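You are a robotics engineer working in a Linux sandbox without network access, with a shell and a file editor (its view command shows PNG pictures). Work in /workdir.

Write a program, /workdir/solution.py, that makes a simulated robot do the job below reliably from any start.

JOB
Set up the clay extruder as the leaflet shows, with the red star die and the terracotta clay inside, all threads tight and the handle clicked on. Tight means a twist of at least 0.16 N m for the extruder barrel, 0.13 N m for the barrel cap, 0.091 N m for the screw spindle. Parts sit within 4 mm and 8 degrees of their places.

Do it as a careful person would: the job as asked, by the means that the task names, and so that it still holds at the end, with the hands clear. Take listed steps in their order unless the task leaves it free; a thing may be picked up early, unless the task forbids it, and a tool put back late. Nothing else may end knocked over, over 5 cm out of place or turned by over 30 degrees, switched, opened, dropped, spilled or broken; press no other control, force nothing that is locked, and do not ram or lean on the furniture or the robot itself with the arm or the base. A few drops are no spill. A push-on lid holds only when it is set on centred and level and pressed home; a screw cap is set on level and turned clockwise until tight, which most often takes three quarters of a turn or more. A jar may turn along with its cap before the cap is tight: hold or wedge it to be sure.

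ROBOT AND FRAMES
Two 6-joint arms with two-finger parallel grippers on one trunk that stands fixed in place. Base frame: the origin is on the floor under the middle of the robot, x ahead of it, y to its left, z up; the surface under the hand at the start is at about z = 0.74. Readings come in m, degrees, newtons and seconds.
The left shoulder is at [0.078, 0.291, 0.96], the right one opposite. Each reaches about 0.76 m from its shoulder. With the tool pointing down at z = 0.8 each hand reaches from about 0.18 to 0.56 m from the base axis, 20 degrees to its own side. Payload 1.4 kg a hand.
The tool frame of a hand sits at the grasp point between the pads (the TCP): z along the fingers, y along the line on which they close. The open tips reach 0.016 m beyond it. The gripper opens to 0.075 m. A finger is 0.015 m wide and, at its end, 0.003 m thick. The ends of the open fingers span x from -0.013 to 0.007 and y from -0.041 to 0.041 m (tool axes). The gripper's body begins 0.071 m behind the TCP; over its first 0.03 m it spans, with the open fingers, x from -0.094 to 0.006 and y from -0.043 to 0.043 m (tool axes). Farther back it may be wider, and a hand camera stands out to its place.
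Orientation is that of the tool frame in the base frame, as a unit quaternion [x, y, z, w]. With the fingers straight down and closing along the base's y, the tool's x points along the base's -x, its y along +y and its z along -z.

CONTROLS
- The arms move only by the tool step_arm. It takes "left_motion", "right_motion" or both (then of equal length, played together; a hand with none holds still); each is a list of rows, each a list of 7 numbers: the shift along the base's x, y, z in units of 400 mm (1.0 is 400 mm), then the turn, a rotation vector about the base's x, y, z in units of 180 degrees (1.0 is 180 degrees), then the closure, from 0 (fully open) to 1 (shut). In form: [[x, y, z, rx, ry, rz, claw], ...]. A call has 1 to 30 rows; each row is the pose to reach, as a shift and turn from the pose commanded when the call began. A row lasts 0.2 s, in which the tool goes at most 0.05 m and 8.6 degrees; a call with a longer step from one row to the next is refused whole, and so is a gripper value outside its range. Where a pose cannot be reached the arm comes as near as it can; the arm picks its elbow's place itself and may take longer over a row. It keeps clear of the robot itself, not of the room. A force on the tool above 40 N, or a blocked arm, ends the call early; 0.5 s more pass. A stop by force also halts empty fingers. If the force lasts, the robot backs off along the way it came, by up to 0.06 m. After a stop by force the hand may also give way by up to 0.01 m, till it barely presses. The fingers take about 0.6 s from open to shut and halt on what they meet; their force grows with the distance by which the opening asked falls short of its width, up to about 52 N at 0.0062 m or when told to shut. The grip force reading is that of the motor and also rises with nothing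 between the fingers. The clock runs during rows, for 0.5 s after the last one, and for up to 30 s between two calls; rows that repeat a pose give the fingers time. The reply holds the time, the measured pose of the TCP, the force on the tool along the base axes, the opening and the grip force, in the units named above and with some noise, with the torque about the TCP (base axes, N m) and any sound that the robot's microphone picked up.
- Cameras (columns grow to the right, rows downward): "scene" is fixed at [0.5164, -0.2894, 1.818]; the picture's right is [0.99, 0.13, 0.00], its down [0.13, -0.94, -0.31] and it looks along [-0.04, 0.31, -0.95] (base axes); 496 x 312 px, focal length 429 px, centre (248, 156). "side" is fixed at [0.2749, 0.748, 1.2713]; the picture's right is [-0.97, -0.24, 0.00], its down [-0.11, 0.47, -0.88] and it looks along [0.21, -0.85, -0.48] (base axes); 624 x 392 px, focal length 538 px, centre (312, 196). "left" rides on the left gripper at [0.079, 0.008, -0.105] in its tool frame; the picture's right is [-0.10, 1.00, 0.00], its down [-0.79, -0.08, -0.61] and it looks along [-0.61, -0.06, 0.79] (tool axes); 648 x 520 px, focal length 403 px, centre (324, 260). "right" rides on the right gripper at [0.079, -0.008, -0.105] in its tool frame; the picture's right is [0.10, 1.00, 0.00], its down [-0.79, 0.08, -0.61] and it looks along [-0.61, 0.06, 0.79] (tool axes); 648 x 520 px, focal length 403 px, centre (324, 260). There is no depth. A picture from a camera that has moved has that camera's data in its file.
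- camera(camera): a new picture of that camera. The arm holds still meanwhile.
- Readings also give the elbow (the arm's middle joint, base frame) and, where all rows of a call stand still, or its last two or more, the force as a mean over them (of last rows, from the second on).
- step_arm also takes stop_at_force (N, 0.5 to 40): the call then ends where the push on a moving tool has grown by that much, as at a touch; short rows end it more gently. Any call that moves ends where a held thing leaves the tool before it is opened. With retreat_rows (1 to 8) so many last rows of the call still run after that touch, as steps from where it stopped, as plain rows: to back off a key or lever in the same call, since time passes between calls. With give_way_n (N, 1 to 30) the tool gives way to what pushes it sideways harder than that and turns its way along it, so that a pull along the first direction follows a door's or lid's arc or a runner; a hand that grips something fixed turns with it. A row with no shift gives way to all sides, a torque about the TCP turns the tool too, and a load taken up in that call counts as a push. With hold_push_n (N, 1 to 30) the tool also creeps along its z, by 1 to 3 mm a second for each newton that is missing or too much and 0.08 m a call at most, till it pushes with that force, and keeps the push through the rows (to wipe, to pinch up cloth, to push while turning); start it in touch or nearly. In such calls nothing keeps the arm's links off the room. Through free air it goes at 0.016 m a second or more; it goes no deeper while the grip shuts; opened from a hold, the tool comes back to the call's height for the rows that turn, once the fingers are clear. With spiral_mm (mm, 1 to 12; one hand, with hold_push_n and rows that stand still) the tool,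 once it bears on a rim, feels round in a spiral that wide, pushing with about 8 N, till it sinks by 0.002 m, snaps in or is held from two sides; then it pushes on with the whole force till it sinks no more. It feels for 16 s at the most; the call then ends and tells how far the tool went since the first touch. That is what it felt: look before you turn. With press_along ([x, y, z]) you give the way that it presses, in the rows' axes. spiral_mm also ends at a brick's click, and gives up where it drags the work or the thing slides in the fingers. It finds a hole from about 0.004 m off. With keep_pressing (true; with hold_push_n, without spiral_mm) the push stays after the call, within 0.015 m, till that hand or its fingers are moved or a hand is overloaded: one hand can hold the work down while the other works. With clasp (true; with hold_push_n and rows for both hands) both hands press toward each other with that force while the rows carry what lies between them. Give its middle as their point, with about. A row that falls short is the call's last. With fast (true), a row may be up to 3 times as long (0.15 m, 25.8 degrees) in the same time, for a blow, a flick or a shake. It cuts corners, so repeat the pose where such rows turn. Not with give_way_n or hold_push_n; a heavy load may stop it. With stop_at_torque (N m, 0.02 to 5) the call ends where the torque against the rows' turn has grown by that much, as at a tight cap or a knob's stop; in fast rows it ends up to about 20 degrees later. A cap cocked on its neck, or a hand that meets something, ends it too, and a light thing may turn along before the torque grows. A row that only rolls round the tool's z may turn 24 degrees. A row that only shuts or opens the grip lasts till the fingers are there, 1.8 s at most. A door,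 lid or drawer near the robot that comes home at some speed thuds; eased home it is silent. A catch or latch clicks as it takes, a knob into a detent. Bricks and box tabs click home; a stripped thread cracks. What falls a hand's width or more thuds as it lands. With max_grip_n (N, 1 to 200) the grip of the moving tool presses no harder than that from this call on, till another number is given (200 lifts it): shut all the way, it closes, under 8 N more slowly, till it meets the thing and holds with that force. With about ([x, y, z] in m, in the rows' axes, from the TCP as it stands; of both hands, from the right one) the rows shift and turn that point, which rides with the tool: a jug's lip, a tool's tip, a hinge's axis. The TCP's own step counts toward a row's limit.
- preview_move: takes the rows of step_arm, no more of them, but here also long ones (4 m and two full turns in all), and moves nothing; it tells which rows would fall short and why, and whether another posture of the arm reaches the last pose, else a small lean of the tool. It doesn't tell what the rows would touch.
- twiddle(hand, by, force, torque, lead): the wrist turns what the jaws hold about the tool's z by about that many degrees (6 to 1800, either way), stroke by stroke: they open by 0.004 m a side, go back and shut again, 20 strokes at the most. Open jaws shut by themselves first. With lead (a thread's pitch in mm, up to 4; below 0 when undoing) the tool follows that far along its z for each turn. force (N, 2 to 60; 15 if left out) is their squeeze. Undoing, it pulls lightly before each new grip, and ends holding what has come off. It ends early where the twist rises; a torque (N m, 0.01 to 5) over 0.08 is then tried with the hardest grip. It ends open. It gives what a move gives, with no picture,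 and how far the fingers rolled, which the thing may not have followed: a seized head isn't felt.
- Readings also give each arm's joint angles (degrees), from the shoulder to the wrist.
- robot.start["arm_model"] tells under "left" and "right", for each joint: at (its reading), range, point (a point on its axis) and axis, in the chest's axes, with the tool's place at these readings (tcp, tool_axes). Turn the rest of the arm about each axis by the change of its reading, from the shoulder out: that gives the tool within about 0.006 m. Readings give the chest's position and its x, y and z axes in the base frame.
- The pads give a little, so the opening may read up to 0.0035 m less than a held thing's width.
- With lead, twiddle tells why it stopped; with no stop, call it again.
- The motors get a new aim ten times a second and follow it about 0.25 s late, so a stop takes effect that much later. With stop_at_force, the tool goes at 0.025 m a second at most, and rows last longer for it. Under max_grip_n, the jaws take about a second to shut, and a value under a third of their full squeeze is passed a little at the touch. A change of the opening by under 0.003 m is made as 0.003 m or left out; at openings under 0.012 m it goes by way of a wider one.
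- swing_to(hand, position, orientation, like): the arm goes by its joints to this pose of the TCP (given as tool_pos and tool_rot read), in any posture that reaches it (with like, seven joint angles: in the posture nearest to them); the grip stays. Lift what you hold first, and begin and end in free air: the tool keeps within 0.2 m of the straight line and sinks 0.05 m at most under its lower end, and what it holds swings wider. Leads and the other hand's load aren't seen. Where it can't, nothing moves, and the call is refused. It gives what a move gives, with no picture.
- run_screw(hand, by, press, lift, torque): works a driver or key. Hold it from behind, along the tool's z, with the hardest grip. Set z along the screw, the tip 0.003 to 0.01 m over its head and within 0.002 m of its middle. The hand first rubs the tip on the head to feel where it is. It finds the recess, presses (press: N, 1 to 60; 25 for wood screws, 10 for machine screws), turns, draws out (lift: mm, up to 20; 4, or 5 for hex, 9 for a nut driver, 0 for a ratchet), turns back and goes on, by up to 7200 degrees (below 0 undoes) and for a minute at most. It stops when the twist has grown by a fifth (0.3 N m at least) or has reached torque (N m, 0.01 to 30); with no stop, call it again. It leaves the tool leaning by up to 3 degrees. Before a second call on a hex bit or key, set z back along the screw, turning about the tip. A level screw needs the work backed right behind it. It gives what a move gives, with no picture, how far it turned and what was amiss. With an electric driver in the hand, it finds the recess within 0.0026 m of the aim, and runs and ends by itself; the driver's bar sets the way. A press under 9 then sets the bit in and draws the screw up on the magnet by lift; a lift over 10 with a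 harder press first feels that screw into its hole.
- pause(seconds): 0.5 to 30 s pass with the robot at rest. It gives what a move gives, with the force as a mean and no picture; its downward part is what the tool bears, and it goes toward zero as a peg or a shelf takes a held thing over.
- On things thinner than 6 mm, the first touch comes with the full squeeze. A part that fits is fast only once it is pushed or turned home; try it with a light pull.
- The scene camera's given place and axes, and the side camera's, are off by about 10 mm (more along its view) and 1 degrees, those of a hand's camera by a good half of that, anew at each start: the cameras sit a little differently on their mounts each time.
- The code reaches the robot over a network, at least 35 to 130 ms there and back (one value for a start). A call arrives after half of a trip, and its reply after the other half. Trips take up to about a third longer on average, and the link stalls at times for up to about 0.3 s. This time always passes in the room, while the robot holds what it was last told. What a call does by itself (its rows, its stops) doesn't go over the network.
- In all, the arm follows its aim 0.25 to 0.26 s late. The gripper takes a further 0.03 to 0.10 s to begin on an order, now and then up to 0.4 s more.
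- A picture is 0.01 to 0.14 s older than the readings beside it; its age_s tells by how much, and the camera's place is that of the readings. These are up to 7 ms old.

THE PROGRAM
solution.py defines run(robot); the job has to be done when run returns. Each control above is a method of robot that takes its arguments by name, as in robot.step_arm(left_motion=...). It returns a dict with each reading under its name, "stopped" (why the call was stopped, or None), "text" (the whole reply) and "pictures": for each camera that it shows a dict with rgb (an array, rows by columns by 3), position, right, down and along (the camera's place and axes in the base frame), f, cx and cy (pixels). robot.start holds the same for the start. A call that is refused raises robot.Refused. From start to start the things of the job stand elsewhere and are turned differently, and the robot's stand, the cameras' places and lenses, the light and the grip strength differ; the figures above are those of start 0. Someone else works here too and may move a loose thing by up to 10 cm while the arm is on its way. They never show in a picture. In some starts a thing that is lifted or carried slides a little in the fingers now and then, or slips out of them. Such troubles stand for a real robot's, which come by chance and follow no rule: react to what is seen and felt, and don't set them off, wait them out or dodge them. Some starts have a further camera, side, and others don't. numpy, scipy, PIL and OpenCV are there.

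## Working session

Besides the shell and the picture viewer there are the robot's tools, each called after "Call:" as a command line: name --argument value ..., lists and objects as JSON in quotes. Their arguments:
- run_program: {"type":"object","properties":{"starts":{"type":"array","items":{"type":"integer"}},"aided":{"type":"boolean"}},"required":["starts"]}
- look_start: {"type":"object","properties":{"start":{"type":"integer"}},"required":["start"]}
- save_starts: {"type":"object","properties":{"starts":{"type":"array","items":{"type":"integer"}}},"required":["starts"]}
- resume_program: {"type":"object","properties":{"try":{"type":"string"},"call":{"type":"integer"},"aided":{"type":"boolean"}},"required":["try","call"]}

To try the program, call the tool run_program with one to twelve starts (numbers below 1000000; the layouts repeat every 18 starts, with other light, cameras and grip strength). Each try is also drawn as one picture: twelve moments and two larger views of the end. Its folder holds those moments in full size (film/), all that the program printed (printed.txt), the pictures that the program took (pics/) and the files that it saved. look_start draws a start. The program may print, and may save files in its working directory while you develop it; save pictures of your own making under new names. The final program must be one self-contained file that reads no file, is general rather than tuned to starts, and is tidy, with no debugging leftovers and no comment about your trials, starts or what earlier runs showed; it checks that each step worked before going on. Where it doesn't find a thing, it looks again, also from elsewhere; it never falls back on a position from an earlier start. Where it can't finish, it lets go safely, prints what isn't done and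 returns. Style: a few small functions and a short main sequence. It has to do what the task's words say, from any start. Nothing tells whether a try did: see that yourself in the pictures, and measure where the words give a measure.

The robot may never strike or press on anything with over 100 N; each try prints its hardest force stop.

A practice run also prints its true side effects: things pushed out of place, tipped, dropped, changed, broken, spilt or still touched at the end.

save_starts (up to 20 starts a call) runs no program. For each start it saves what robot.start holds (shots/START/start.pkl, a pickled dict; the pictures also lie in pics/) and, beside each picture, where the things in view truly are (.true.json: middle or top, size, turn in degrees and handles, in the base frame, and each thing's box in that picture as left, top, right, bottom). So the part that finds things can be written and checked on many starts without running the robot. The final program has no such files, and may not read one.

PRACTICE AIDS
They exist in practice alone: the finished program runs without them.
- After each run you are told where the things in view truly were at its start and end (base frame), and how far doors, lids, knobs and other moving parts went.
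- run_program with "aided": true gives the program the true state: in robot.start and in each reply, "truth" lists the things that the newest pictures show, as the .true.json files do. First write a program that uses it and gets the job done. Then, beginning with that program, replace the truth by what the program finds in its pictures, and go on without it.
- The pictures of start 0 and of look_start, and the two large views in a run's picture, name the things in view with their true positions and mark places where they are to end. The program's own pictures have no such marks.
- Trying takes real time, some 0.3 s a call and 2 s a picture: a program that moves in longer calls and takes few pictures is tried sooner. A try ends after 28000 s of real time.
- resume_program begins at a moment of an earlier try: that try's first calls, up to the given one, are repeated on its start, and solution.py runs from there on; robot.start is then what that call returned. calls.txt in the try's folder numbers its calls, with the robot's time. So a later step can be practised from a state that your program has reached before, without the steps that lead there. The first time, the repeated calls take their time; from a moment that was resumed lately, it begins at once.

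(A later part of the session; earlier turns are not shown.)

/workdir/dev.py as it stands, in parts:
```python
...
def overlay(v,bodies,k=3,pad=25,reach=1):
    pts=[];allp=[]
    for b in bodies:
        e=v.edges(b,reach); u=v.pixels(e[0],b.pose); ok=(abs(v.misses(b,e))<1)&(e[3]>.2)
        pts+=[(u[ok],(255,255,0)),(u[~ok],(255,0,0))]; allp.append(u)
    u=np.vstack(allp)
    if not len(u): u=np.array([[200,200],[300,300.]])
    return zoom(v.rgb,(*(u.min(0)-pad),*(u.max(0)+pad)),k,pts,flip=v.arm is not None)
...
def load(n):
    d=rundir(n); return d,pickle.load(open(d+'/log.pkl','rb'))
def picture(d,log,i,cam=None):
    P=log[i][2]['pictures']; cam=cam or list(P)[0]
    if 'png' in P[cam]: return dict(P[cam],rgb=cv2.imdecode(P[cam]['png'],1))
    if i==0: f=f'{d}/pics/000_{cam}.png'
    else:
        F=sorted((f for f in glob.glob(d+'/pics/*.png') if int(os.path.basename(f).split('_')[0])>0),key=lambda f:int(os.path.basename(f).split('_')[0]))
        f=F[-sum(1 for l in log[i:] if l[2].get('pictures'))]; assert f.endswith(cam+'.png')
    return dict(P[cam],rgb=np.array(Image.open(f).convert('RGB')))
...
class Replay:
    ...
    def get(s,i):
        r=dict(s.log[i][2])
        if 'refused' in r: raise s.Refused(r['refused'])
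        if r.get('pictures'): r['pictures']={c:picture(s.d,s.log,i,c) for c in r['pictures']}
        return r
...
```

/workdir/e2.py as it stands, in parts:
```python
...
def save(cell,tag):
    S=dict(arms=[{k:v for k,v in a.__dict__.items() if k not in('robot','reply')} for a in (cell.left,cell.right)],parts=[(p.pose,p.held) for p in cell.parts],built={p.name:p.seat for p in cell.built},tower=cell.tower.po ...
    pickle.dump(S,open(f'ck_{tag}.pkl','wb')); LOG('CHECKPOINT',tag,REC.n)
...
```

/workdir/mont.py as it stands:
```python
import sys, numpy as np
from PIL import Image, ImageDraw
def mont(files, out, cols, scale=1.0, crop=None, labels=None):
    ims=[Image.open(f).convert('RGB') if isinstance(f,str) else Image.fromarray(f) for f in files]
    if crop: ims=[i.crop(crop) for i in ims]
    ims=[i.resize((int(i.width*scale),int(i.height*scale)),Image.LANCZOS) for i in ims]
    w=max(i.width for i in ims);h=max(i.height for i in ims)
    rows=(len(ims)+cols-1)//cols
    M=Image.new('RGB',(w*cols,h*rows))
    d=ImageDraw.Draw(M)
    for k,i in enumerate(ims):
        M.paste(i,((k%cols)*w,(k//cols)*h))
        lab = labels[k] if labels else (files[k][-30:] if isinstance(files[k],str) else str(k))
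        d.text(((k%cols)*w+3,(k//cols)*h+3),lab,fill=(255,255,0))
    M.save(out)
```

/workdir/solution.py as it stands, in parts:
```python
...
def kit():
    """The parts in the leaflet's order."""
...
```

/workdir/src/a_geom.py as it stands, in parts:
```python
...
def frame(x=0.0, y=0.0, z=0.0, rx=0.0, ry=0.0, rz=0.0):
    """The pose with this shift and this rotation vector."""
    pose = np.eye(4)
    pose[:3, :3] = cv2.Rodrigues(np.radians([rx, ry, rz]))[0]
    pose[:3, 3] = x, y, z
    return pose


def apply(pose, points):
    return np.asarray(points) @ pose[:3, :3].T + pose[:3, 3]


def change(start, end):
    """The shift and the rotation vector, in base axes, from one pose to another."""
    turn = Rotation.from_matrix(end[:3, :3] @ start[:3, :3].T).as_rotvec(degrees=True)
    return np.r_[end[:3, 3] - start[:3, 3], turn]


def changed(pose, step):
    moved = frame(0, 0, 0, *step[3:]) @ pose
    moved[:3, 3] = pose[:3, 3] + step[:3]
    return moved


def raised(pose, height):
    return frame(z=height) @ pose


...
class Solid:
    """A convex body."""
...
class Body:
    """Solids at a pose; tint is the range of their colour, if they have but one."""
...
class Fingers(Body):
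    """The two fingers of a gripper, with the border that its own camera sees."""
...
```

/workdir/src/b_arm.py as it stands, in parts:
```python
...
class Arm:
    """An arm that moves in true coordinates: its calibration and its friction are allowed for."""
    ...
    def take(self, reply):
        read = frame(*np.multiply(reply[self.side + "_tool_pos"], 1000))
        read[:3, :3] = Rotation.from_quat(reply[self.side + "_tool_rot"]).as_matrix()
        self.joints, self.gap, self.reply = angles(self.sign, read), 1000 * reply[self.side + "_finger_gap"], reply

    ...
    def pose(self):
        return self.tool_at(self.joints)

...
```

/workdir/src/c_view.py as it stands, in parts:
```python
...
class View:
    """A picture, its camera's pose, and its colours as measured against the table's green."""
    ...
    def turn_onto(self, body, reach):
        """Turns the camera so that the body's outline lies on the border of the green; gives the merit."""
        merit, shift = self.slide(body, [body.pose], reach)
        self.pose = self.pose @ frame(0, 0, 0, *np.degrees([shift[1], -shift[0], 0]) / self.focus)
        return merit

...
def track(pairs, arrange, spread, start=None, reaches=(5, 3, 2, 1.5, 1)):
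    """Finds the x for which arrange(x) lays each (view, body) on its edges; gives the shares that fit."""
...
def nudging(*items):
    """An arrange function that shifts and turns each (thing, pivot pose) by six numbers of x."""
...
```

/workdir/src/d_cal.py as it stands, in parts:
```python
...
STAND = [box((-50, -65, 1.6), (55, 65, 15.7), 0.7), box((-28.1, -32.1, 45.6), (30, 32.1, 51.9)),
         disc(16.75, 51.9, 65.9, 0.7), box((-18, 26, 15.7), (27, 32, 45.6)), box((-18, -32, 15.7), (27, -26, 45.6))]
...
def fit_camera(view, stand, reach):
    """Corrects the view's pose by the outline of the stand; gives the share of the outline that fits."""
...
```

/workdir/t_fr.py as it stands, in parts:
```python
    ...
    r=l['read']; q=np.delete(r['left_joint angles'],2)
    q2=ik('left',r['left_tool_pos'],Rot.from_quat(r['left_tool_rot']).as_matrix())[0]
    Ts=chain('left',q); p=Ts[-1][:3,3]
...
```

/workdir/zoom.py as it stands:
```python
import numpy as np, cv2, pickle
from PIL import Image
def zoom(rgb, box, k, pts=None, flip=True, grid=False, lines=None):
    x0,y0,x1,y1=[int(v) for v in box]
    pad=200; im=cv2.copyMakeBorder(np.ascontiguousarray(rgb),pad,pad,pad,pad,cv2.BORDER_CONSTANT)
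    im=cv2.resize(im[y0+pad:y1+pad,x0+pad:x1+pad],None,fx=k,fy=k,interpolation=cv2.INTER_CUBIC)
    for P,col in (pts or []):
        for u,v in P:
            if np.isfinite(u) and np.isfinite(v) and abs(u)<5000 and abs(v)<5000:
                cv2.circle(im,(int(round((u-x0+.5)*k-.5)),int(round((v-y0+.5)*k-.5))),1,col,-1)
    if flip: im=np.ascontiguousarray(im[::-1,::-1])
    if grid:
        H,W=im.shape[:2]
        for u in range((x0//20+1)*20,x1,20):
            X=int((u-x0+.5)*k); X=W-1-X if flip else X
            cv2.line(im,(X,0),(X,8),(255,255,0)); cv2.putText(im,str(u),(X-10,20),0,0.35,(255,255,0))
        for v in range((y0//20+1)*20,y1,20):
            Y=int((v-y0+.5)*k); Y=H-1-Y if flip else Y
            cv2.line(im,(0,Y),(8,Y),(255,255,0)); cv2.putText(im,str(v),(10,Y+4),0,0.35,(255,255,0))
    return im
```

```bash
cd /workdir && cat dev.py && cat lg.sh && cat sim.py && ls runs | tail -50 | tr '\n' ' ' && cat runs/023*/lines.txt | grep -v -E "missed|settle |probe|stroke|back" | cut -c1-200 | head -70
```

```text
"""dev loader: execs the source modules into this namespace"""
import glob,pickle,sys,os
for _f in sorted(glob.glob('/workdir/src/[a-w]_*.py')): exec(compile(open(_f).read(),_f,'exec'))
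from zoom import zoom
from mont import mont
np.set_printoptions(precision=2,suppress=True,linewidth=200)
class Fake:
    def __init__(s,start): s.start=start
def start(n): return pickle.load(open(f'/workdir/shots/{n}/start.pkl','rb'))
def overlay(v,bodies,k=3,pad=25,reach=1):
    pts=[];allp=[]
    for b in bodies:
        e=v.edges(b,reach); u=v.pixels(e[0],b.pose); ok=(abs(v.misses(b,e))<1)&(e[3]>.2)
        pts+=[(u[ok],(255,255,0)),(u[~ok],(255,0,0))]; allp.append(u)
    u=np.vstack(allp)
    if not len(u): u=np.array([[200,200],[300,300.]])
    return zoom(v.rgb,(*(u.min(0)-pad),*(u.max(0)+pad)),k,pts,flip=v.arm is not None)
exec(compile(open('/workdir/src/x_dev.py').read(),'x_dev','exec')); LOUD=True
from PIL import Image
def rundir(n): return sorted(glob.glob(f'/workdir/runs/{n}*'))[-1] if not os.path.isdir(str(n)) else n
def load(n):
    d=rundir(n); return d,pickle.load(open(d+'/log.pkl','rb'))
def picture(d,log,i,cam=None):
    P=log[i][2]['pictures']; cam=cam or list(P)[0]
    if 'png' in P[cam]: return dict(P[cam],rgb=cv2.imdecode(P[cam]['png'],1))
    if i==0: f=f'{d}/pics/000_{cam}.png'
    else:
        F=sorted((f for f in glob.glob(d+'/pics/*.png') if int(os.path.basename(f).split('_')[0])>0),key=lambda f:int(os.path.basename(f).split('_')[0]))
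        f=F[-sum(1 for l in log[i:] if l[2].get('pictures'))]; assert f.endswith(cam+'.png')
    return dict(P[cam],rgb=np.array(Image.open(f).convert('RGB')))
class Done(BaseException): pass
class Replay:
    replay=True
    class Refused(Exception): pass
    def __init__(s,n,until=10**9):
        s.d,s.log=load(n); s.i=0; s.until=until; s.start=s.get(0)
    def get(s,i):
        r=dict(s.log[i][2])
        if 'refused' in r: raise s.Refused(r['refused'])
        if r.get('pictures'): r['pictures']={c:picture(s.d,s.log,i,c) for c in r['pictures']}
        return r
    def __getattr__(s,name):
        def call(**k):
            s.i+=1
            if s.i>=len(s.log) or s.i>s.until: raise Done('end')
            if s.log[s.i][0]!=name: raise Done(f'diverged at {s.i}: {name} vs {s.log[s.i][0]}')
            return s.get(s.i)
        return call
#!/bin/bash
# lg.sh run [from-call] : log without the joint chatter
d=$(ls -d /workdir/runs/$1* | tail -1)
awk -v n=${2:-0} '{k=$1; gsub(/[\[\]]/,"",k); if (k ~ /^[0-9]+$/) c=k+0; if (c>=n) print}' $d/lines.txt | grep -v -E "${3:- missed |clutter|stand view}" | sed -E 's/np\.float64//g; s/  +/ /g; s/\[ /[/g' | cut -c1-${W:-230}
"""crude stand-in robot for catching program errors: python3 sim.py layout [files]"""
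import sys,pickle,json,glob,os,numpy as np,cv2,time
G={'__name__':'sol'}; exec(compile(open(os.environ.get('SOL','/workdir/solution.py')).read(),'solution.py','exec'),G); globals().update({k:v for k,v in G.items() if not k.startswith('__')})
NAMES=dict(die='star die',barrel='extruder barrel',clay='terracotta clay roll',piston='brass piston',cap='barrel cap',spindle='screw spindle',handle='tee handle')
STANDS={**{k:(510,50) for k in(0,4,16)},1:(560,50),7:(510,100),2:(510,250),15:(510,250),**{k:(510,150) for k in(3,10,11,12,13,14)},5:(460,300),8:(460,300),6:(510,100),17:(510,100),9:(560,100)}
COL=dict(die=(130,30,25),barrel=(120,122,118),clay=(150,70,35),piston=(120,95,35),cap=(45,45,42),spindle=(125,125,120),handle=(190,145,30))
ARMS={}; _i=Arm.__init__
def init(s,robot,side): _i(s,robot,side); ARMS[side]=s
Arm.__init__=init
class Sim:
    class Refused(Exception): pass
    def __init__(s,n):
        st=pickle.load(open(f'/workdir/shots/{n}/start.pkl','rb')); s.T={}; s.st=st; s.t=0; s.calls=0; s.pics=0
        for f in glob.glob(f'/workdir/shots/{n}/pics/*.true.json'): s.T.update({t['name']:t for t in json.load(open(f))['things']})
        s.stand=Body(STAND,frame(*STANDS[n%18],TABLE)); s.parts=kit(); s.turn={}
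        for p in s.parts:
            t=s.T[NAMES[p.name]]; p.pose=frame(*np.array(t['centre'])*1000,rz=t['yaw'])@{'barrel':frame(ry=95),'spindle':frame(ry=-90)}.get(p.name,np.eye(4))@frame(z=-p.height/2)
        s.other=[(Body([box(-np.array(t['size'])*500,np.array(t['size'])*500)],frame(*np.array(t['centre'])*1000,rz=t['yaw'])),(170,130,85) if 'block' in k else (30,60,130)) for k,t in s.T.items() if k not in NAMES.values() and 'extruder' not in k]
        s.q={a:np.delete(st[a+'_joint angles'],2) for a in('left','right')}; s.sg=dict(left=1,right=-1)
        s.cmd={a:links(s.sg[a],s.q[a])[-1] for a in s.q}; s.gap=dict(left=75,right=75); s.held={}; s.mz=0
        s.mount={a:inv(s.cmd[a])@camera_pose(st['pictures'][a]) for a in s.q}
        s.start=dict(s.reply(),pictures={c:s.shot(c) for c in st['pictures']})
    def tool(s,a): return links(s.sg[a],s.q[a])[-1]
    def truth(s):
        T=dict(s.T)
        for p in s.parts:
            up=p.pose[2,2]>.7; v=p.pose[:3,0] if up else p.pose[:3,2]*(1 if p.name=='barrel' else -1)
            T[NAMES[p.name]]=dict(name=NAMES[p.name],centre=list(p.middle/1000),yaw=round(math.degrees(math.atan2(v[1],v[0]))),tilt=0 if up else 90,size=s.T[NAMES[p.name]]['size'])
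        T['extruder stand']=dict(name='extruder stand',centre=list((s.stand.pose[:3,3]+(2.5,0,33))/1000),yaw=-90,tilt=0,size=[.13,.105,.066]); return list(T.values())
    def reply(s,text='',stopped=None):
        r=dict(t=round(s.t,1),text=text,stopped=stopped,truth=s.truth())
        for a in s.q:
            P=s.tool(a); r.update({a+'_tool_pos':list(P[:3,3]/1000),a+'_tool_rot':list(Rotation.from_matrix(P[:3,:3]).as_quat()),a+'_force':[0,0,0],a+'_moment':[0,0,s.mz],a+'_finger_gap':s.gap[a]/1000,a+'_gripper_force':0,a+'_joint angles':list(np.insert(s.q[a],2,0))})
        return r
    def shot(s,c):
        p=dict(s.st['pictures'][c]); h,w=p['rgb'].shape[:2]; P=s.tool(c)@s.mount[c] if c in s.q else camera_pose(p)
        im=np.zeros((h*2,w*2,3),np.uint8); im[:]=(62,92,72); I=inv(P); S=[]
        bodies=[(s.stand,(150,145,125))]+[(q,COL[q.name]) for q in s.parts]+s.other+[(Fingers(s.tool(a),s.gap[a]),(30,28,25)) for a in s.q]
        for b,col in bodies:
            for k,so in enumerate(b.solids):
                v=apply(I@b.pose,so.corners)
                if v[:,2].min()>10: S.append((np.linalg.norm(v.mean(0)),v,np.array(col)*(1-.13*(k%3))))
        for _,v,col in sorted(S,key=lambda x:-x[0]):
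            u=((v[:,:2]/v[:,2:]*p['f']+(p['cx'],p['cy']))*2-.5)*16
            cv2.fillConvexPoly(im,cv2.convexHull(np.clip(u,-1e6,1e6).astype(np.int32)),col.tolist(),cv2.LINE_8,4)
        p.update(rgb=cv2.resize(im,(w,h),interpolation=cv2.INTER_AREA),position=list(P[:3,3]/1000),right=list(P[:3,0]),down=list(P[:3,1]),along=list(P[:3,2])); return p
    def camera(s,camera): s.pics+=1; return dict(pictures={camera:s.shot(camera)},truth=s.truth())
    def pause(s,seconds): s.t+=seconds; return s.reply()
    def swing_to(s,hand,**k): s.cmd[hand]=s.tool(hand); return s.reply()
    def step_arm(s,left_motion=None,right_motion=None,**o):
        a='left' if left_motion else 'right'; rows=left_motion or right_motion; c0=s.cmd[a]; last=np.zeros(6); s.calls+=1; text=''
        assert 0<len(rows)<=30; json.dumps([rows,o]); s.t+=.6+.2*len(rows); load=ARMS[a].load if a in ARMS else 0; q0=s.q[a]; h0=heading(s.tool(a))
        for row in rows:
            d=np.array(row[:6])*[400,400,400,180,180,180]
            if norm((d-last)[:3])>50 or norm(change(frame(*last),frame(*d))[3:])>8.6 or not 0<=row[6]<=1: raise s.Refused('step')
            last=d; s.cmd[a]=changed(c0,d); q=angles(s.sg[a],s.cmd[a]); gap=75*(1-row[6])
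            if a in s.held and gap>s.gap[a]+1:
                p,_=s.held.pop(a); s.t+=.5
                if norm(p.pose[:2,3]-s.stand.pose[:2,3])<8:
                    p.pose=frame(*s.stand.pose[:3,3]+(0,0,max(p.seat,p.landing-s.turn.get(p.name,0)/180) if p.thread else p.seat),rz=heading(p.pose))
                else: p.pose=raised(p.pose,TABLE-apply(p.pose,np.vstack([x.corners for x in p.solids]))[:,2].min())
            if a not in s.held:
                if gap<1 and s.gap[a]>1:
                    s.t+=1; h0=heading(s.tool(a))
                    for p in s.parts:
                        if norm(apply(p.pose,p.points)-apply(s.tool(a),(0,0,9)),axis=1).min()<3 and p.name not in('die','clay','piston')[:3*(norm(p.pose[:2,3]-s.stand.pose[:2,3])<8)]: s.held[a]=(p,inv(s.tool(a))@p.pose); gap=p.width-1
                s.gap[a]=gap
            on=a in s.held and np.any(load)
            if not on or row is rows[-1]: s.q[a]=np.clip(s.q[a],q-load-SAG-FRICTION,q-load-SAG+FRICTION)
            if (s.q[a]<JOINT_LOW-3).any() or (s.q[a]>JOINT_HIGH+3).any(): text='out of reach'
            if a in s.held: s.held[a][0].pose=s.tool(a)@s.held[a][1]
        s.mz=0
        if a in s.held and norm(s.held[a][0].pose[:2,3]-s.stand.pose[:2,3])<8 and np.any(load):
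            p=s.held[a][0]; s.turn[p.name]=s.turn.get(p.name,0)+h0-heading(s.tool(a)); s.mz=.15+.5*(s.turn[p.name]>180*(p.landing-p.seat))
            if p.name=='handle' and norm(load)>4: text='You hear a click.'
        return s.reply(text)
if __name__=='__main__':
    os.makedirs('/tmp/sim',exist_ok=True); os.chdir('/tmp/sim'); t0=time.time(); r=Sim(int(sys.argv[1])); G['run'](r)
    os.system(f'cp lines.txt lines{sys.argv[1]}.txt')
    print('layout',sys.argv[1],'calls',r.calls,'pics',r.pics,'sim',round(r.t),'real',round(time.time()-t0),[(p.name[:3],*(p.pose[:3,3]-r.stand.pose[:3,3]).round().astype(int).tolist()) for p in r.parts])
002_start0 003_start0 004_start0 004_start2 004_start9 005_start9 006_start9 007_start4 007_start6 008_start4 008_start6 009_start8 010_start1 010_start8 011_start8 012_start1 013_start8 014_start8 015_start8 016_start8 017_start8 018_start8 019_start26 019_start8 020_start8 021_start8 022_start8 023_start8 025_start0 025_start1 025_start10 025_start11 025_start2 025_start3 025_start4 025_start5 025_start6 025_start7 025_start8 025_start9 026_start12 026_start13 026_start14 026_start15 026_start16 026_start17 [0] PICK spindle left 0.78 120 0 t 780.2
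[3] confirm 0.86 [-12  12] 0.32
[3]   pregrasp [ 5.5 -3.8  2.   0.  -0.   0.5]
[7]   miss [ 0.3 -0.3  1.2 -0.3 -0.1  0.1]
[10] in hand 0.79 8 [-0.5 -1.   5.7 -0.3 -2.  -0.5] gap 25.3
[10]    TRUTH spindle [584. 168. 783.] -78.0 92 model [592.6 163.7 784. ]
[14]   laid [-0.1  0.1 -1.8 -0.3  0.3 -0.2] [0.0, -1.3, 2.7]
[17] confirm 0.69 [-14   0] 0.39
[17]    TRUTH spindle [376. 122. 754.] -92.0 90 model [379.4 115.  752.2]
[17] PICK spindle left 0.95 75 0 t 825.3
[19] confirm 0.54 [  0 -10] 0.46
[19]   pregrasp [-3.9 -0.9 -4.  -0.   0.   0.9]
[25]   miss [-0.6  0.3 -1.9 -0.4  0.4 -0.2]
[28] in hand 0.67 8 [-4.5 -0.6  4.9  0.1 -0.6 -0.4] gap 25.7
[28]    TRUTH spindle [376. 121. 794.] -92.0 90 model [379.8 115.2 785. ]
[28] CHECKPOINT spindle_held 28
[32] gauge [0.73 0.92 0.8  0.83] held [ 0.8  0.  -3.5 -0.1  3.9  0.3] tower [2.5 2.9 0.6 0.1] rel [ -8.7  -6.5 174.6   5.9   1.3  34.2]
[32]    TRUTH spindle [ -6.5  -8.  170.5] -127.0 4 stand [463. 301.] -91.0
[35] in hand 0.68 8 [-3.7  0.3  8.7 -0.1 -7.3  0.1] gap 25.7
[35] gauge [0.72 0.68 0.79 0.83] held [-2.8  0.5  4.9 -0.2 -3.4  0.4] tower [ 2.2  1.8 -0.5 -0.3] rel [  0.7   1.9 168.3  -1.3  -2.7  35.1]
[35]    TRUTH spindle [ -0.5  -3.  161.5] -127.0 5 stand [463. 301.] -91.0
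[42]   settled [  0.    0.5 168.   -2.3  -0.3  35.8]
[43]   sunk [  3.5   2.4 166.   -2.6  -0.5  36.3] [-3.0, 1.2, 4.8]
[44]   landed [  4.8   4.  165.4  -2.4  -0.3  36.6] [-6.2, 1.0, 4.7]
[46] gauge [0.69 0.85 0.8  0.86] held [ 1.2  0.5 -5.  -0.1  5.3  0.7] tower [-0.1 -0.4 -0.8 -0.4] rel [  0.4   1.7 166.1   2.2   2.3  36.6]
[46]    TRUTH spindle [  0.5   0.  160.5] -127.0 0 stand [463. 301.] -91.0
[49] gauge [0.71 0.97 0.73 0.87] held [-0.  -0.  -0.4  0.   0.2 -0.3] tower [-2.6 -1.6  2.8 -0. ] rel [  0.5   1.9 166.5   0.3   1.   35.3]
[49]    TRUTH spindle [ -1.5   0.  159.5] -129.0 1 stand [463. 301.] -91.0
[56]   settled [ -1.9   1.3 167.1   1.2   2.2  33.9]
[57]   sunk [  2.3   1.8 164.6   1.    1.8  33.9] [-2.9, 2.4, 3.0]
[58]   landed [  4.3   2.7 164.4  -1.8  -0.6  35.7] [1.6, 3.0, 7.2]
[60] gauge [0.7  0.93 0.83 0.84] held [ 5.1  0.3 -7.  -0.   2.6  0.2] tower [-1.9 -0.6 -2.3  0.2] rel [ -0.2  -1.1 162.5   0.4   0.8  35.7]
[60]    TRUTH spindle [  0.5   0.  160.5] -129.0 0 stand [463. 301.] -91.0
[63] gauge [0.73 0.92 0.83 0.84] held [ 1.7 -0.2 -1.8  0.1 -0.6 -0.4] tower [-3.5 -2.3  2.7 -0.1] rel [  0.9   0.6 161.4   0.    0.7  34.6]
[63]    TRUTH spindle [ -0.5  -1.  160.5] -131.0 0 stand [463. 301.] -91.0
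[70]   settled [ -4.3   2.6 162.6   1.1   0.9  32.9]
[71]   sunk [ -2.3   3.1 159.6   1.1   0.6  32.8] [-3.0, 2.6, 4.1]
[72]   landed [  0.3   3.9 159.4  -1.4  -0.2  36.4] [-6.3, 4.0, 4.4]
[74] gauge [0.73 0.44 0.8  0.79] held [ 0.3 -0.  -1.1 -0.   1.2  0.2] tower [-0.9  0.   0.   2.4] rel [  0.3   3.2 159.2  -0.3   0.4  36.4]
[74]    TRUTH spindle [ -0.5   0.  160.5] -129.0 0 stand [460. 303.] -88.0
[75] first [  0.9   0.7 158.5  -1.1  -0.6 -34.9] [-4.7, -3.5, 3.4] [-0.21, -0.1, 0.14]
[78] measure [0.69 1.   0.91 0.81] tower [-2.1  1.6 -0.4  0.7] part [  0.4  -0.  159.9   0.7  -0.2  -0. ]
[78]    TRUTH spindle [ -0.5   0.  159.5] 160.0 0 stand [460. 303.] -88.0
[79] CHECKPOINT spindle1 79
[85] CHECKPOINT spindle2 85
[90] CHECKPOINT spindle3 90
[93] CHECKPOINT spindle4 93
[99] measure [0.8  0.99 0.87 0.86] tower [ 2.9 -1.5 -1.1  0.9] part [  0.1   0.2 156.5   1.3   0.1   0. ]
[99]    TRUTH spindle [ -0.5   0.  156.5] 121.0 0 stand [460. 303.] -88.0
[99] CHECKPOINT spindle5 99
[104] CHECKPOINT spindle6 104
[109] CHECKPOINT spindle7 109
[115] CHECKPOINT spindle8 115
[123] measure [0.8  1.   0.8  0.88] tower [ 0.1 -0.6 -0.1 -0.2] part [  0.1   0.4 154.    2.    0.4   0. ]
[123]    TRUTH spindle [ -0.5   0.  153.5] -174.0 0 stand [460. 303.] -88.0
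[123] CHECKPOINT spindle9 123
[129] CHECKPOINT spindle10 129
[132] CHECKPOINT spindle11 132
[137] CHECKPOINT spindle12 137
[143] measure [0.79 1.   0.88 0.87] tower [0.  0.3 0.  0.2] part [ -0.    0.4 150.9   1.4   0.2  -0. ]
[143]    TRUTH spindle [  0.5   0.  150.5] 172.0 0 stand [460. 303.] -88.0
[143] CHECKPOINT spindle13 143
[146] CHECKPOINT spindle14 146
[149] CHECKPOINT spindle15 149
[154] CHECKPOINT spindle16 154
[161] measure [0.89 1.   0.89 0.81] tower [-0.2  3.6 -0.7 -0.2] part [ -0.1   0.1 148.4   0.    0.3  -0. ]
[161]    TRUTH spindle [  0.5   0.  148.5] -123.0 0 stand [460. 303.] -88.0
[161] CHECKPOINT spindle 161
[161] PICK handle left 0.98 30 0 t 1161.1
[164] confirm 0.85 [-4 18] 0.35
```

```bash
cd /workdir && cat > t_sp.py <<'E'
from dev import *
d,log=load('023')
S=pickle.load(open(d+'/ck_spindle.pkl','rb'))
class R: pass
arms=[]
for dd in S['arms']:
    a=Arm.__new__(Arm); a.__dict__.update(dd); arms.append(a)
L,Rr=arms
parts=kit(); sp=parts[5]
tower=Body(STAND,S['tower'])
for p in parts[:5]: tower.solids+=[Solid(s.corners+(0,0,S['built'][p.name])) for s in p.solids]
idx=[i for i,l in enumerate(log) if l[2].get('pictures')]
print(idx)
def view(i):
    side=list(log[i][2]['pictures'])[0]; a=L if side=='left' else Rr
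    j=i
    while 'left_tool_pos' not in log[j][2]: j-=1
    a.take(log[j][2]); return View(picture(d,log,i),a)
if __name__=='__main__':
    ims=[]
    for i in (77,78,160,161):
        v=view(i); fit_camera(v,tower,20); sp.pose=raised(tower.pose,159.7 if i<100 else 148.4); v.screens+=[tower]
        print(track([(v,sp)],nudging((sp,sp.pose)),[1,1,1,.5,.5,0]),change(tower.pose,sp.pose))
        ims.append(overlay(v,[sp],5,20))
    mont(ims,'v/a.png',4) if False else None
    H=max(im.size[1] for im in ims); W=sum(im.size[0] for im in ims); out=Image.new('RGB',(W,H)); x=0
    for im in ims: out.paste(im,(x,0)); x+=im.size[0]
    out.save('v/a.png'); print(out.size)
E
python3 t_sp.py; cat mont.py zoom.py
```

```text
[0, 3, 10, 17, 19, 28, 31, 32, 34, 35, 45, 46, 48, 49, 59, 60, 62, 63, 73, 74, 77, 78, 98, 99, 122, 123, 142, 143, 160, 161, 164, 173, 176, 177, 179, 180, 190, 191, 203, 204]
[np.float64(0.25510204081632654)] [  0.49   0.82 159.56  -0.09   0.    -0.  ]
[np.float64(0.8166666666666667)] [ -0.06  -0.18 159.24   0.07  -0.05  -0.  ]
[np.float64(0.7448275862068966)] [  2.     1.41 146.82  -0.73   0.89   0.  ]
[np.float64(0.8888888888888888)] [  0.05   0.05 148.47   0.02   0.06   0.  ]
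import sys, numpy as np
from PIL import Image, ImageDraw
def mont(files, out, cols, scale=1.0, crop=None, labels=None):
    ims=[Image.open(f).convert('RGB') if isinstance(f,str) else Image.fromarray(f) for f in files]
    if crop: ims=[i.crop(crop) for i in ims]
    ims=[i.resize((int(i.width*scale),int(i.height*scale)),Image.LANCZOS) for i in ims]
    w=max(i.width for i in ims);h=max(i.height for i in ims)
    rows=(len(ims)+cols-1)//cols
    M=Image.new('RGB',(w*cols,h*rows))
    d=ImageDraw.Draw(M)
    for k,i in enumerate(ims):
        M.paste(i,((k%cols)*w,(k//cols)*h))
        lab = labels[k] if labels else (files[k][-30:] if isinstance(files[k],str) else str(k))
        d.text(((k%cols)*w+3,(k//cols)*h+3),lab,fill=(255,255,0))
    M.save(out)
import numpy as np, cv2, pickle
from PIL import Image
def zoom(rgb, box, k, pts=None, flip=True, grid=False, lines=None):
    x0,y0,x1,y1=[int(v) for v in box]
    pad=200; im=cv2.copyMakeBorder(np.ascontiguousarray(rgb),pad,pad,pad,pad,cv2.BORDER_CONSTANT)
    im=cv2.resize(im[y0+pad:y1+pad,x0+pad:x1+pad],None,fx=k,fy=k,interpolation=cv2.INTER_CUBIC)
    for P,col in (pts or []):
        for u,v in P:
            if np.isfinite(u) and np.isfinite(v) and abs(u)<5000 and abs(v)<5000:
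                cv2.circle(im,(int(round((u-x0+.5)*k-.5)),int(round((v-y0+.5)*k-.5))),1,col,-1)
    if flip: im=np.ascontiguousarray(im[::-1,::-1])
    if grid:
        H,W=im.shape[:2]
        for u in range((x0//20+1)*20,x1,20):
            X=int((u-x0+.5)*k); X=W-1-X if flip else X
            cv2.line(im,(X,0),(X,8),(255,255,0)); cv2.putText(im,str(u),(X-10,20),0,0.35,(255,255,0))
        for v in range((y0//20+1)*20,y1,20):
            Y=int((v-y0+.5)*k); Y=H-1-Y if flip else Y
            cv2.line(im,(0,Y),(8,Y),(255,255,0)); cv2.putText(im,str(v),(10,Y+4),0,0.35,(255,255,0))
    return imTraceback (most recent call last):
  File "/workdir/t_sp.py", line 26, in <module>
    H=max(im.size[1] for im in ims); W=sum(im.size[0] for im in ims); out=Image.new('RGB',(W,H)); x=0
  File "/workdir/t_sp.py", line 26, in <genexpr>
    H=max(im.size[1] for im in ims); W=sum(im.size[0] for im in ims); out=Image.new('RGB',(W,H)); x=0
          ~~~~~~~^^^
TypeError: 'int' object is not subscriptable
```

```bash
cd /workdir && sed -i '/^    mont(ims/,$d' t_sp.py && echo "    mont(ims,'v/a.png',4)" >> t_sp.py && python3 t_sp.py
```

```text
[0, 3, 10, 17, 19, 28, 31, 32, 34, 35, 45, 46, 48, 49, 59, 60, 62, 63, 73, 74, 77, 78, 98, 99, 122, 123, 142, 143, 160, 161, 164, 173, 176, 177, 179, 180, 190, 191, 203, 204]
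[np.float64(0.25510204081632654)] [  0.49   0.82 159.56  -0.09   0.    -0.  ]
[np.float64(0.8166666666666667)] [ -0.06  -0.18 159.24   0.07  -0.05  -0.  ]
[np.float64(0.7448275862068966)] [  2.     1.41 146.82  -0.73   0.89   0.  ]
[np.float64(0.8888888888888888)] [  0.05   0.05 148.47   0.02   0.06   0.  ]
```

View /workdir/v/a.png

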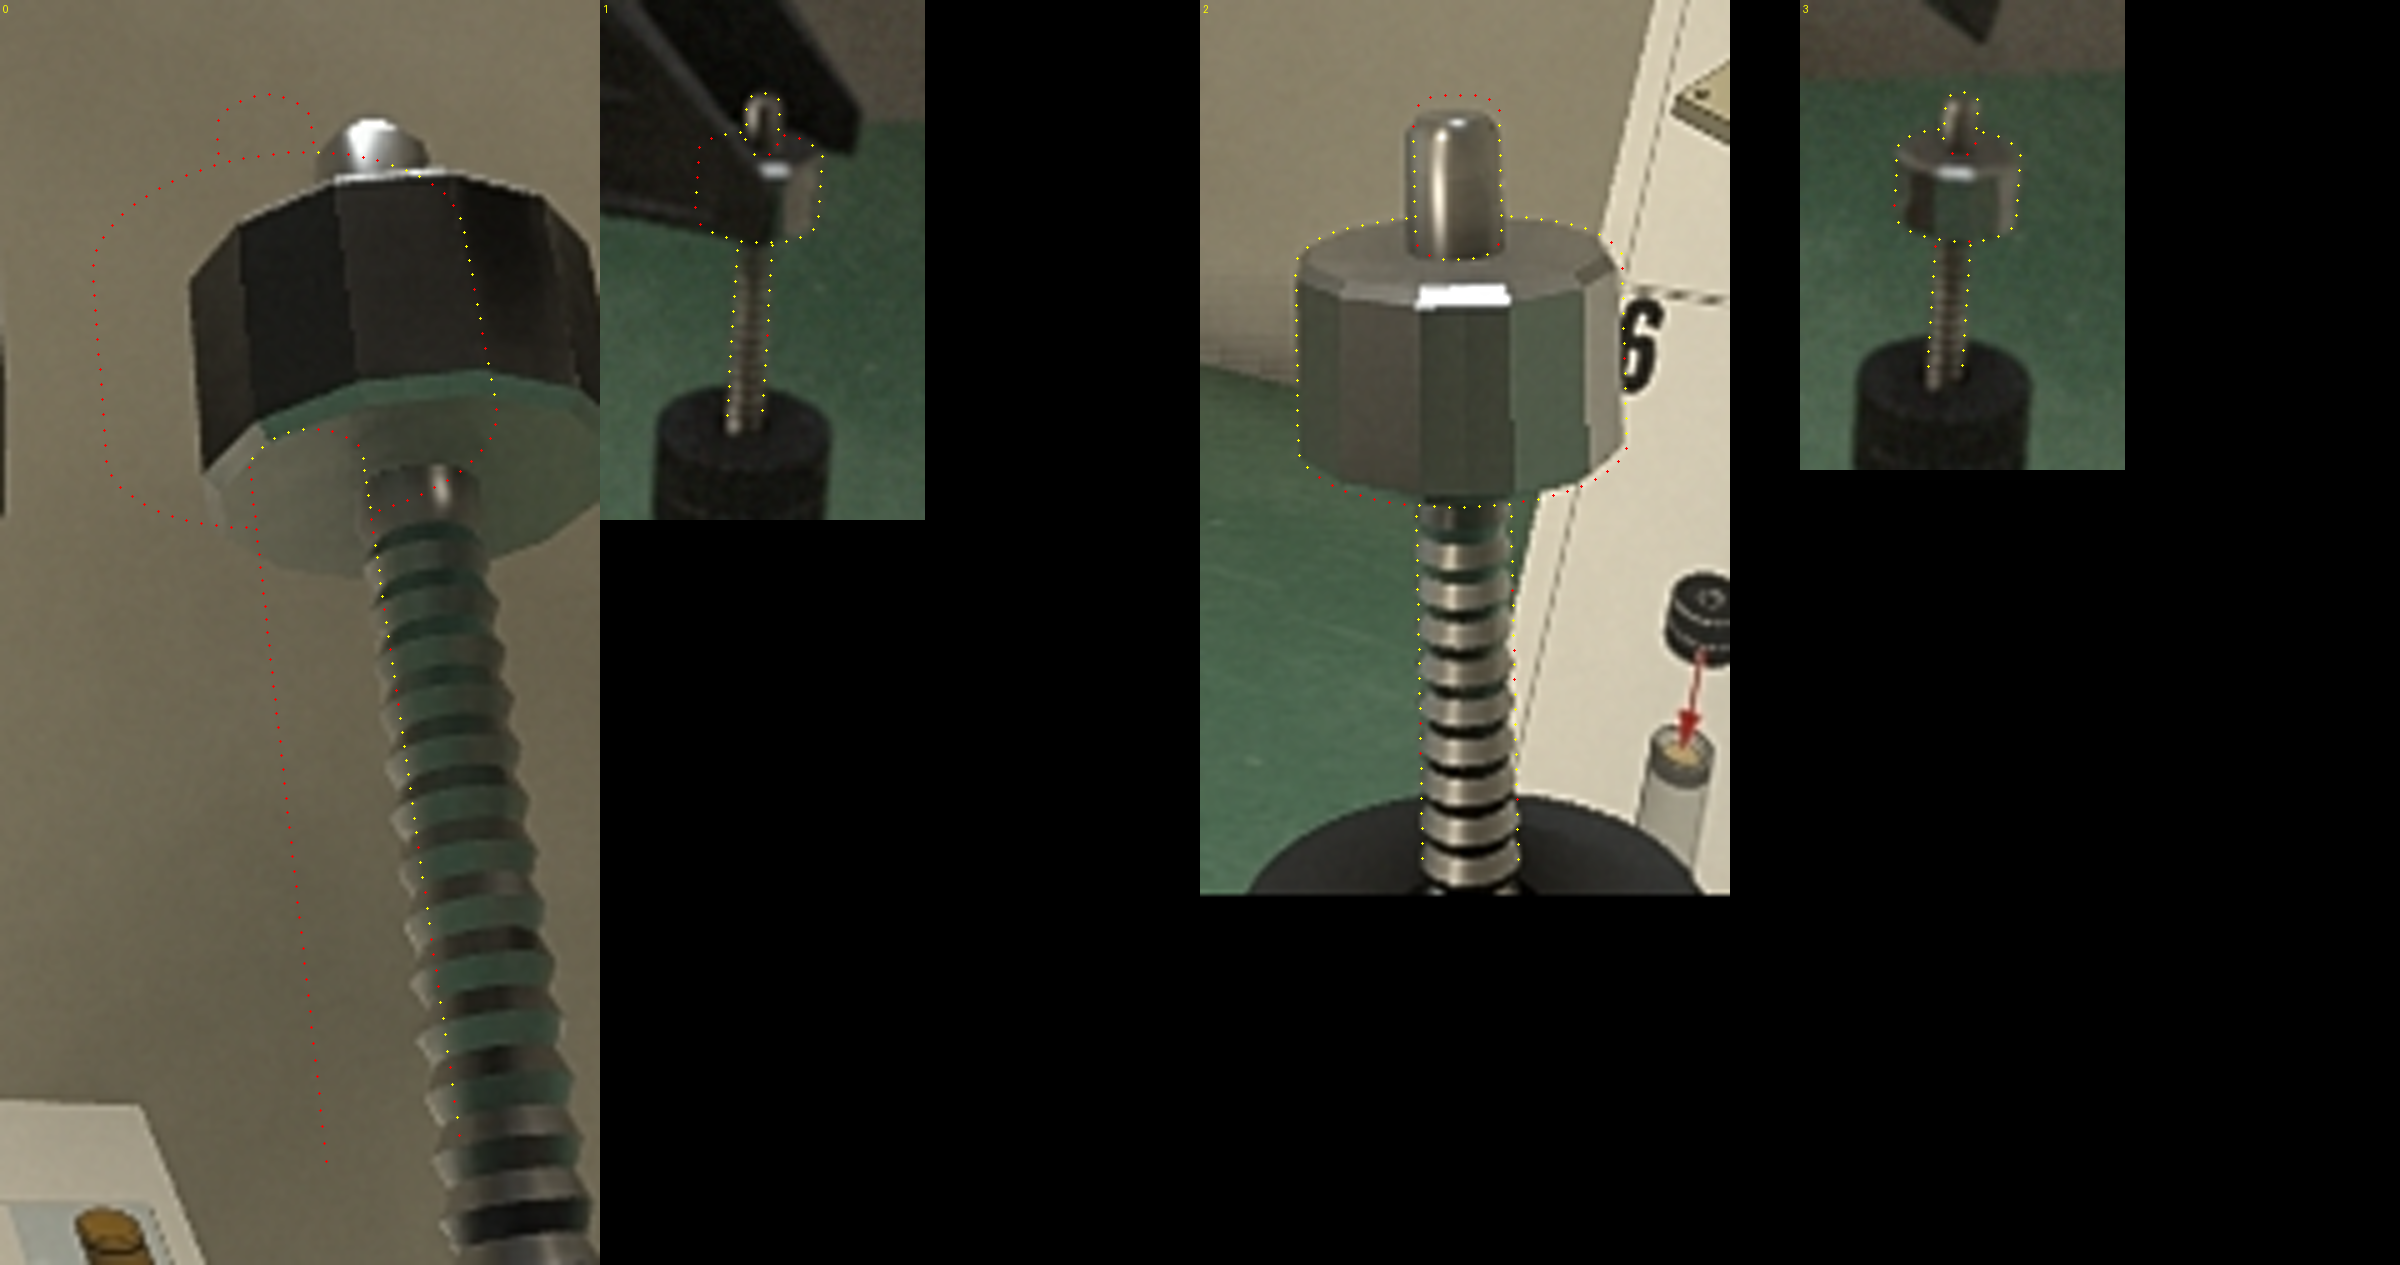

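```bash
cd /workdir && cat > t_sp2.py <<'E'
from t_sp import *
ims=[]
for il,ir,(x,y,z),yaw in ((45,46,(.5,0,160.5),0),(59,60,(.5,0,160.5),0),(34,35,(-.5,-3,161.5),0),(31,32,(-6.5,-8,170.5),0)):
    tower.pose=frame(*S['tower'][:3,3])+0; tower.pose=changed(S['tower'],np.array([3,-2,0,0,0,-3.]))
    vl,vr=view(il),view(ir); vr.screens.append(Fingers(L.pose,L.gap)); vr.turn_onto(tower,24)
    sp.pose=frame(*tower.pose[:3,3]+(x,y,z))
    for v in (vl,vr): v.screens+=[tower,sp]
    print(track([(vl,tower),(vr,tower)],nudging((tower,tower.pose),(vr,raised(tower.pose,160))),[3,3,2,0,0,1,3,3,3,.4,.4,.4],reaches=(8,6,4,3,2,1.5,1)))
    sp.pose=frame(*tower.pose[:3,3]+(x,y,z))
    print(il,'tool to hold point',apply(inv(L.pose),apply(sp.pose,(0,0,59))))
    ims+=[cv2.resize(overlay(vl,[sp,tower],3,20,2),None,fx=1,fy=1)[:900,:600],overlay(vr,[sp],7,20,2)]
mont(ims,'v/a.png',4)
E
python3 t_sp2.py
```

```text
[0, 3, 10, 17, 19, 28, 31, 32, 34, 35, 45, 46, 48, 49, 59, 60, 62, 63, 73, 74, 77, 78, 98, 99, 122, 123, 142, 143, 160, 161, 164, 173, 176, 177, 179, 180, 190, 191, 203, 204]
[np.float64(0.9117647058823529), np.float64(0.8446215139442231)]
45 tool to hold point [ 1.09 -0.99  4.4 ]
[np.float64(0.9156626506024096), np.float64(0.8446215139442231)]
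59 tool to hold point [ 0.09 -0.07  9.58]
[np.float64(0.6774193548387096), np.float64(0.8134920634920635)]
34 tool to hold point [ 1.28 -1.11  8.08]
[np.float64(0.9555555555555556), np.float64(0.8134920634920635)]
31 tool to hold point [ 0.96 -0.08  5.74]
```

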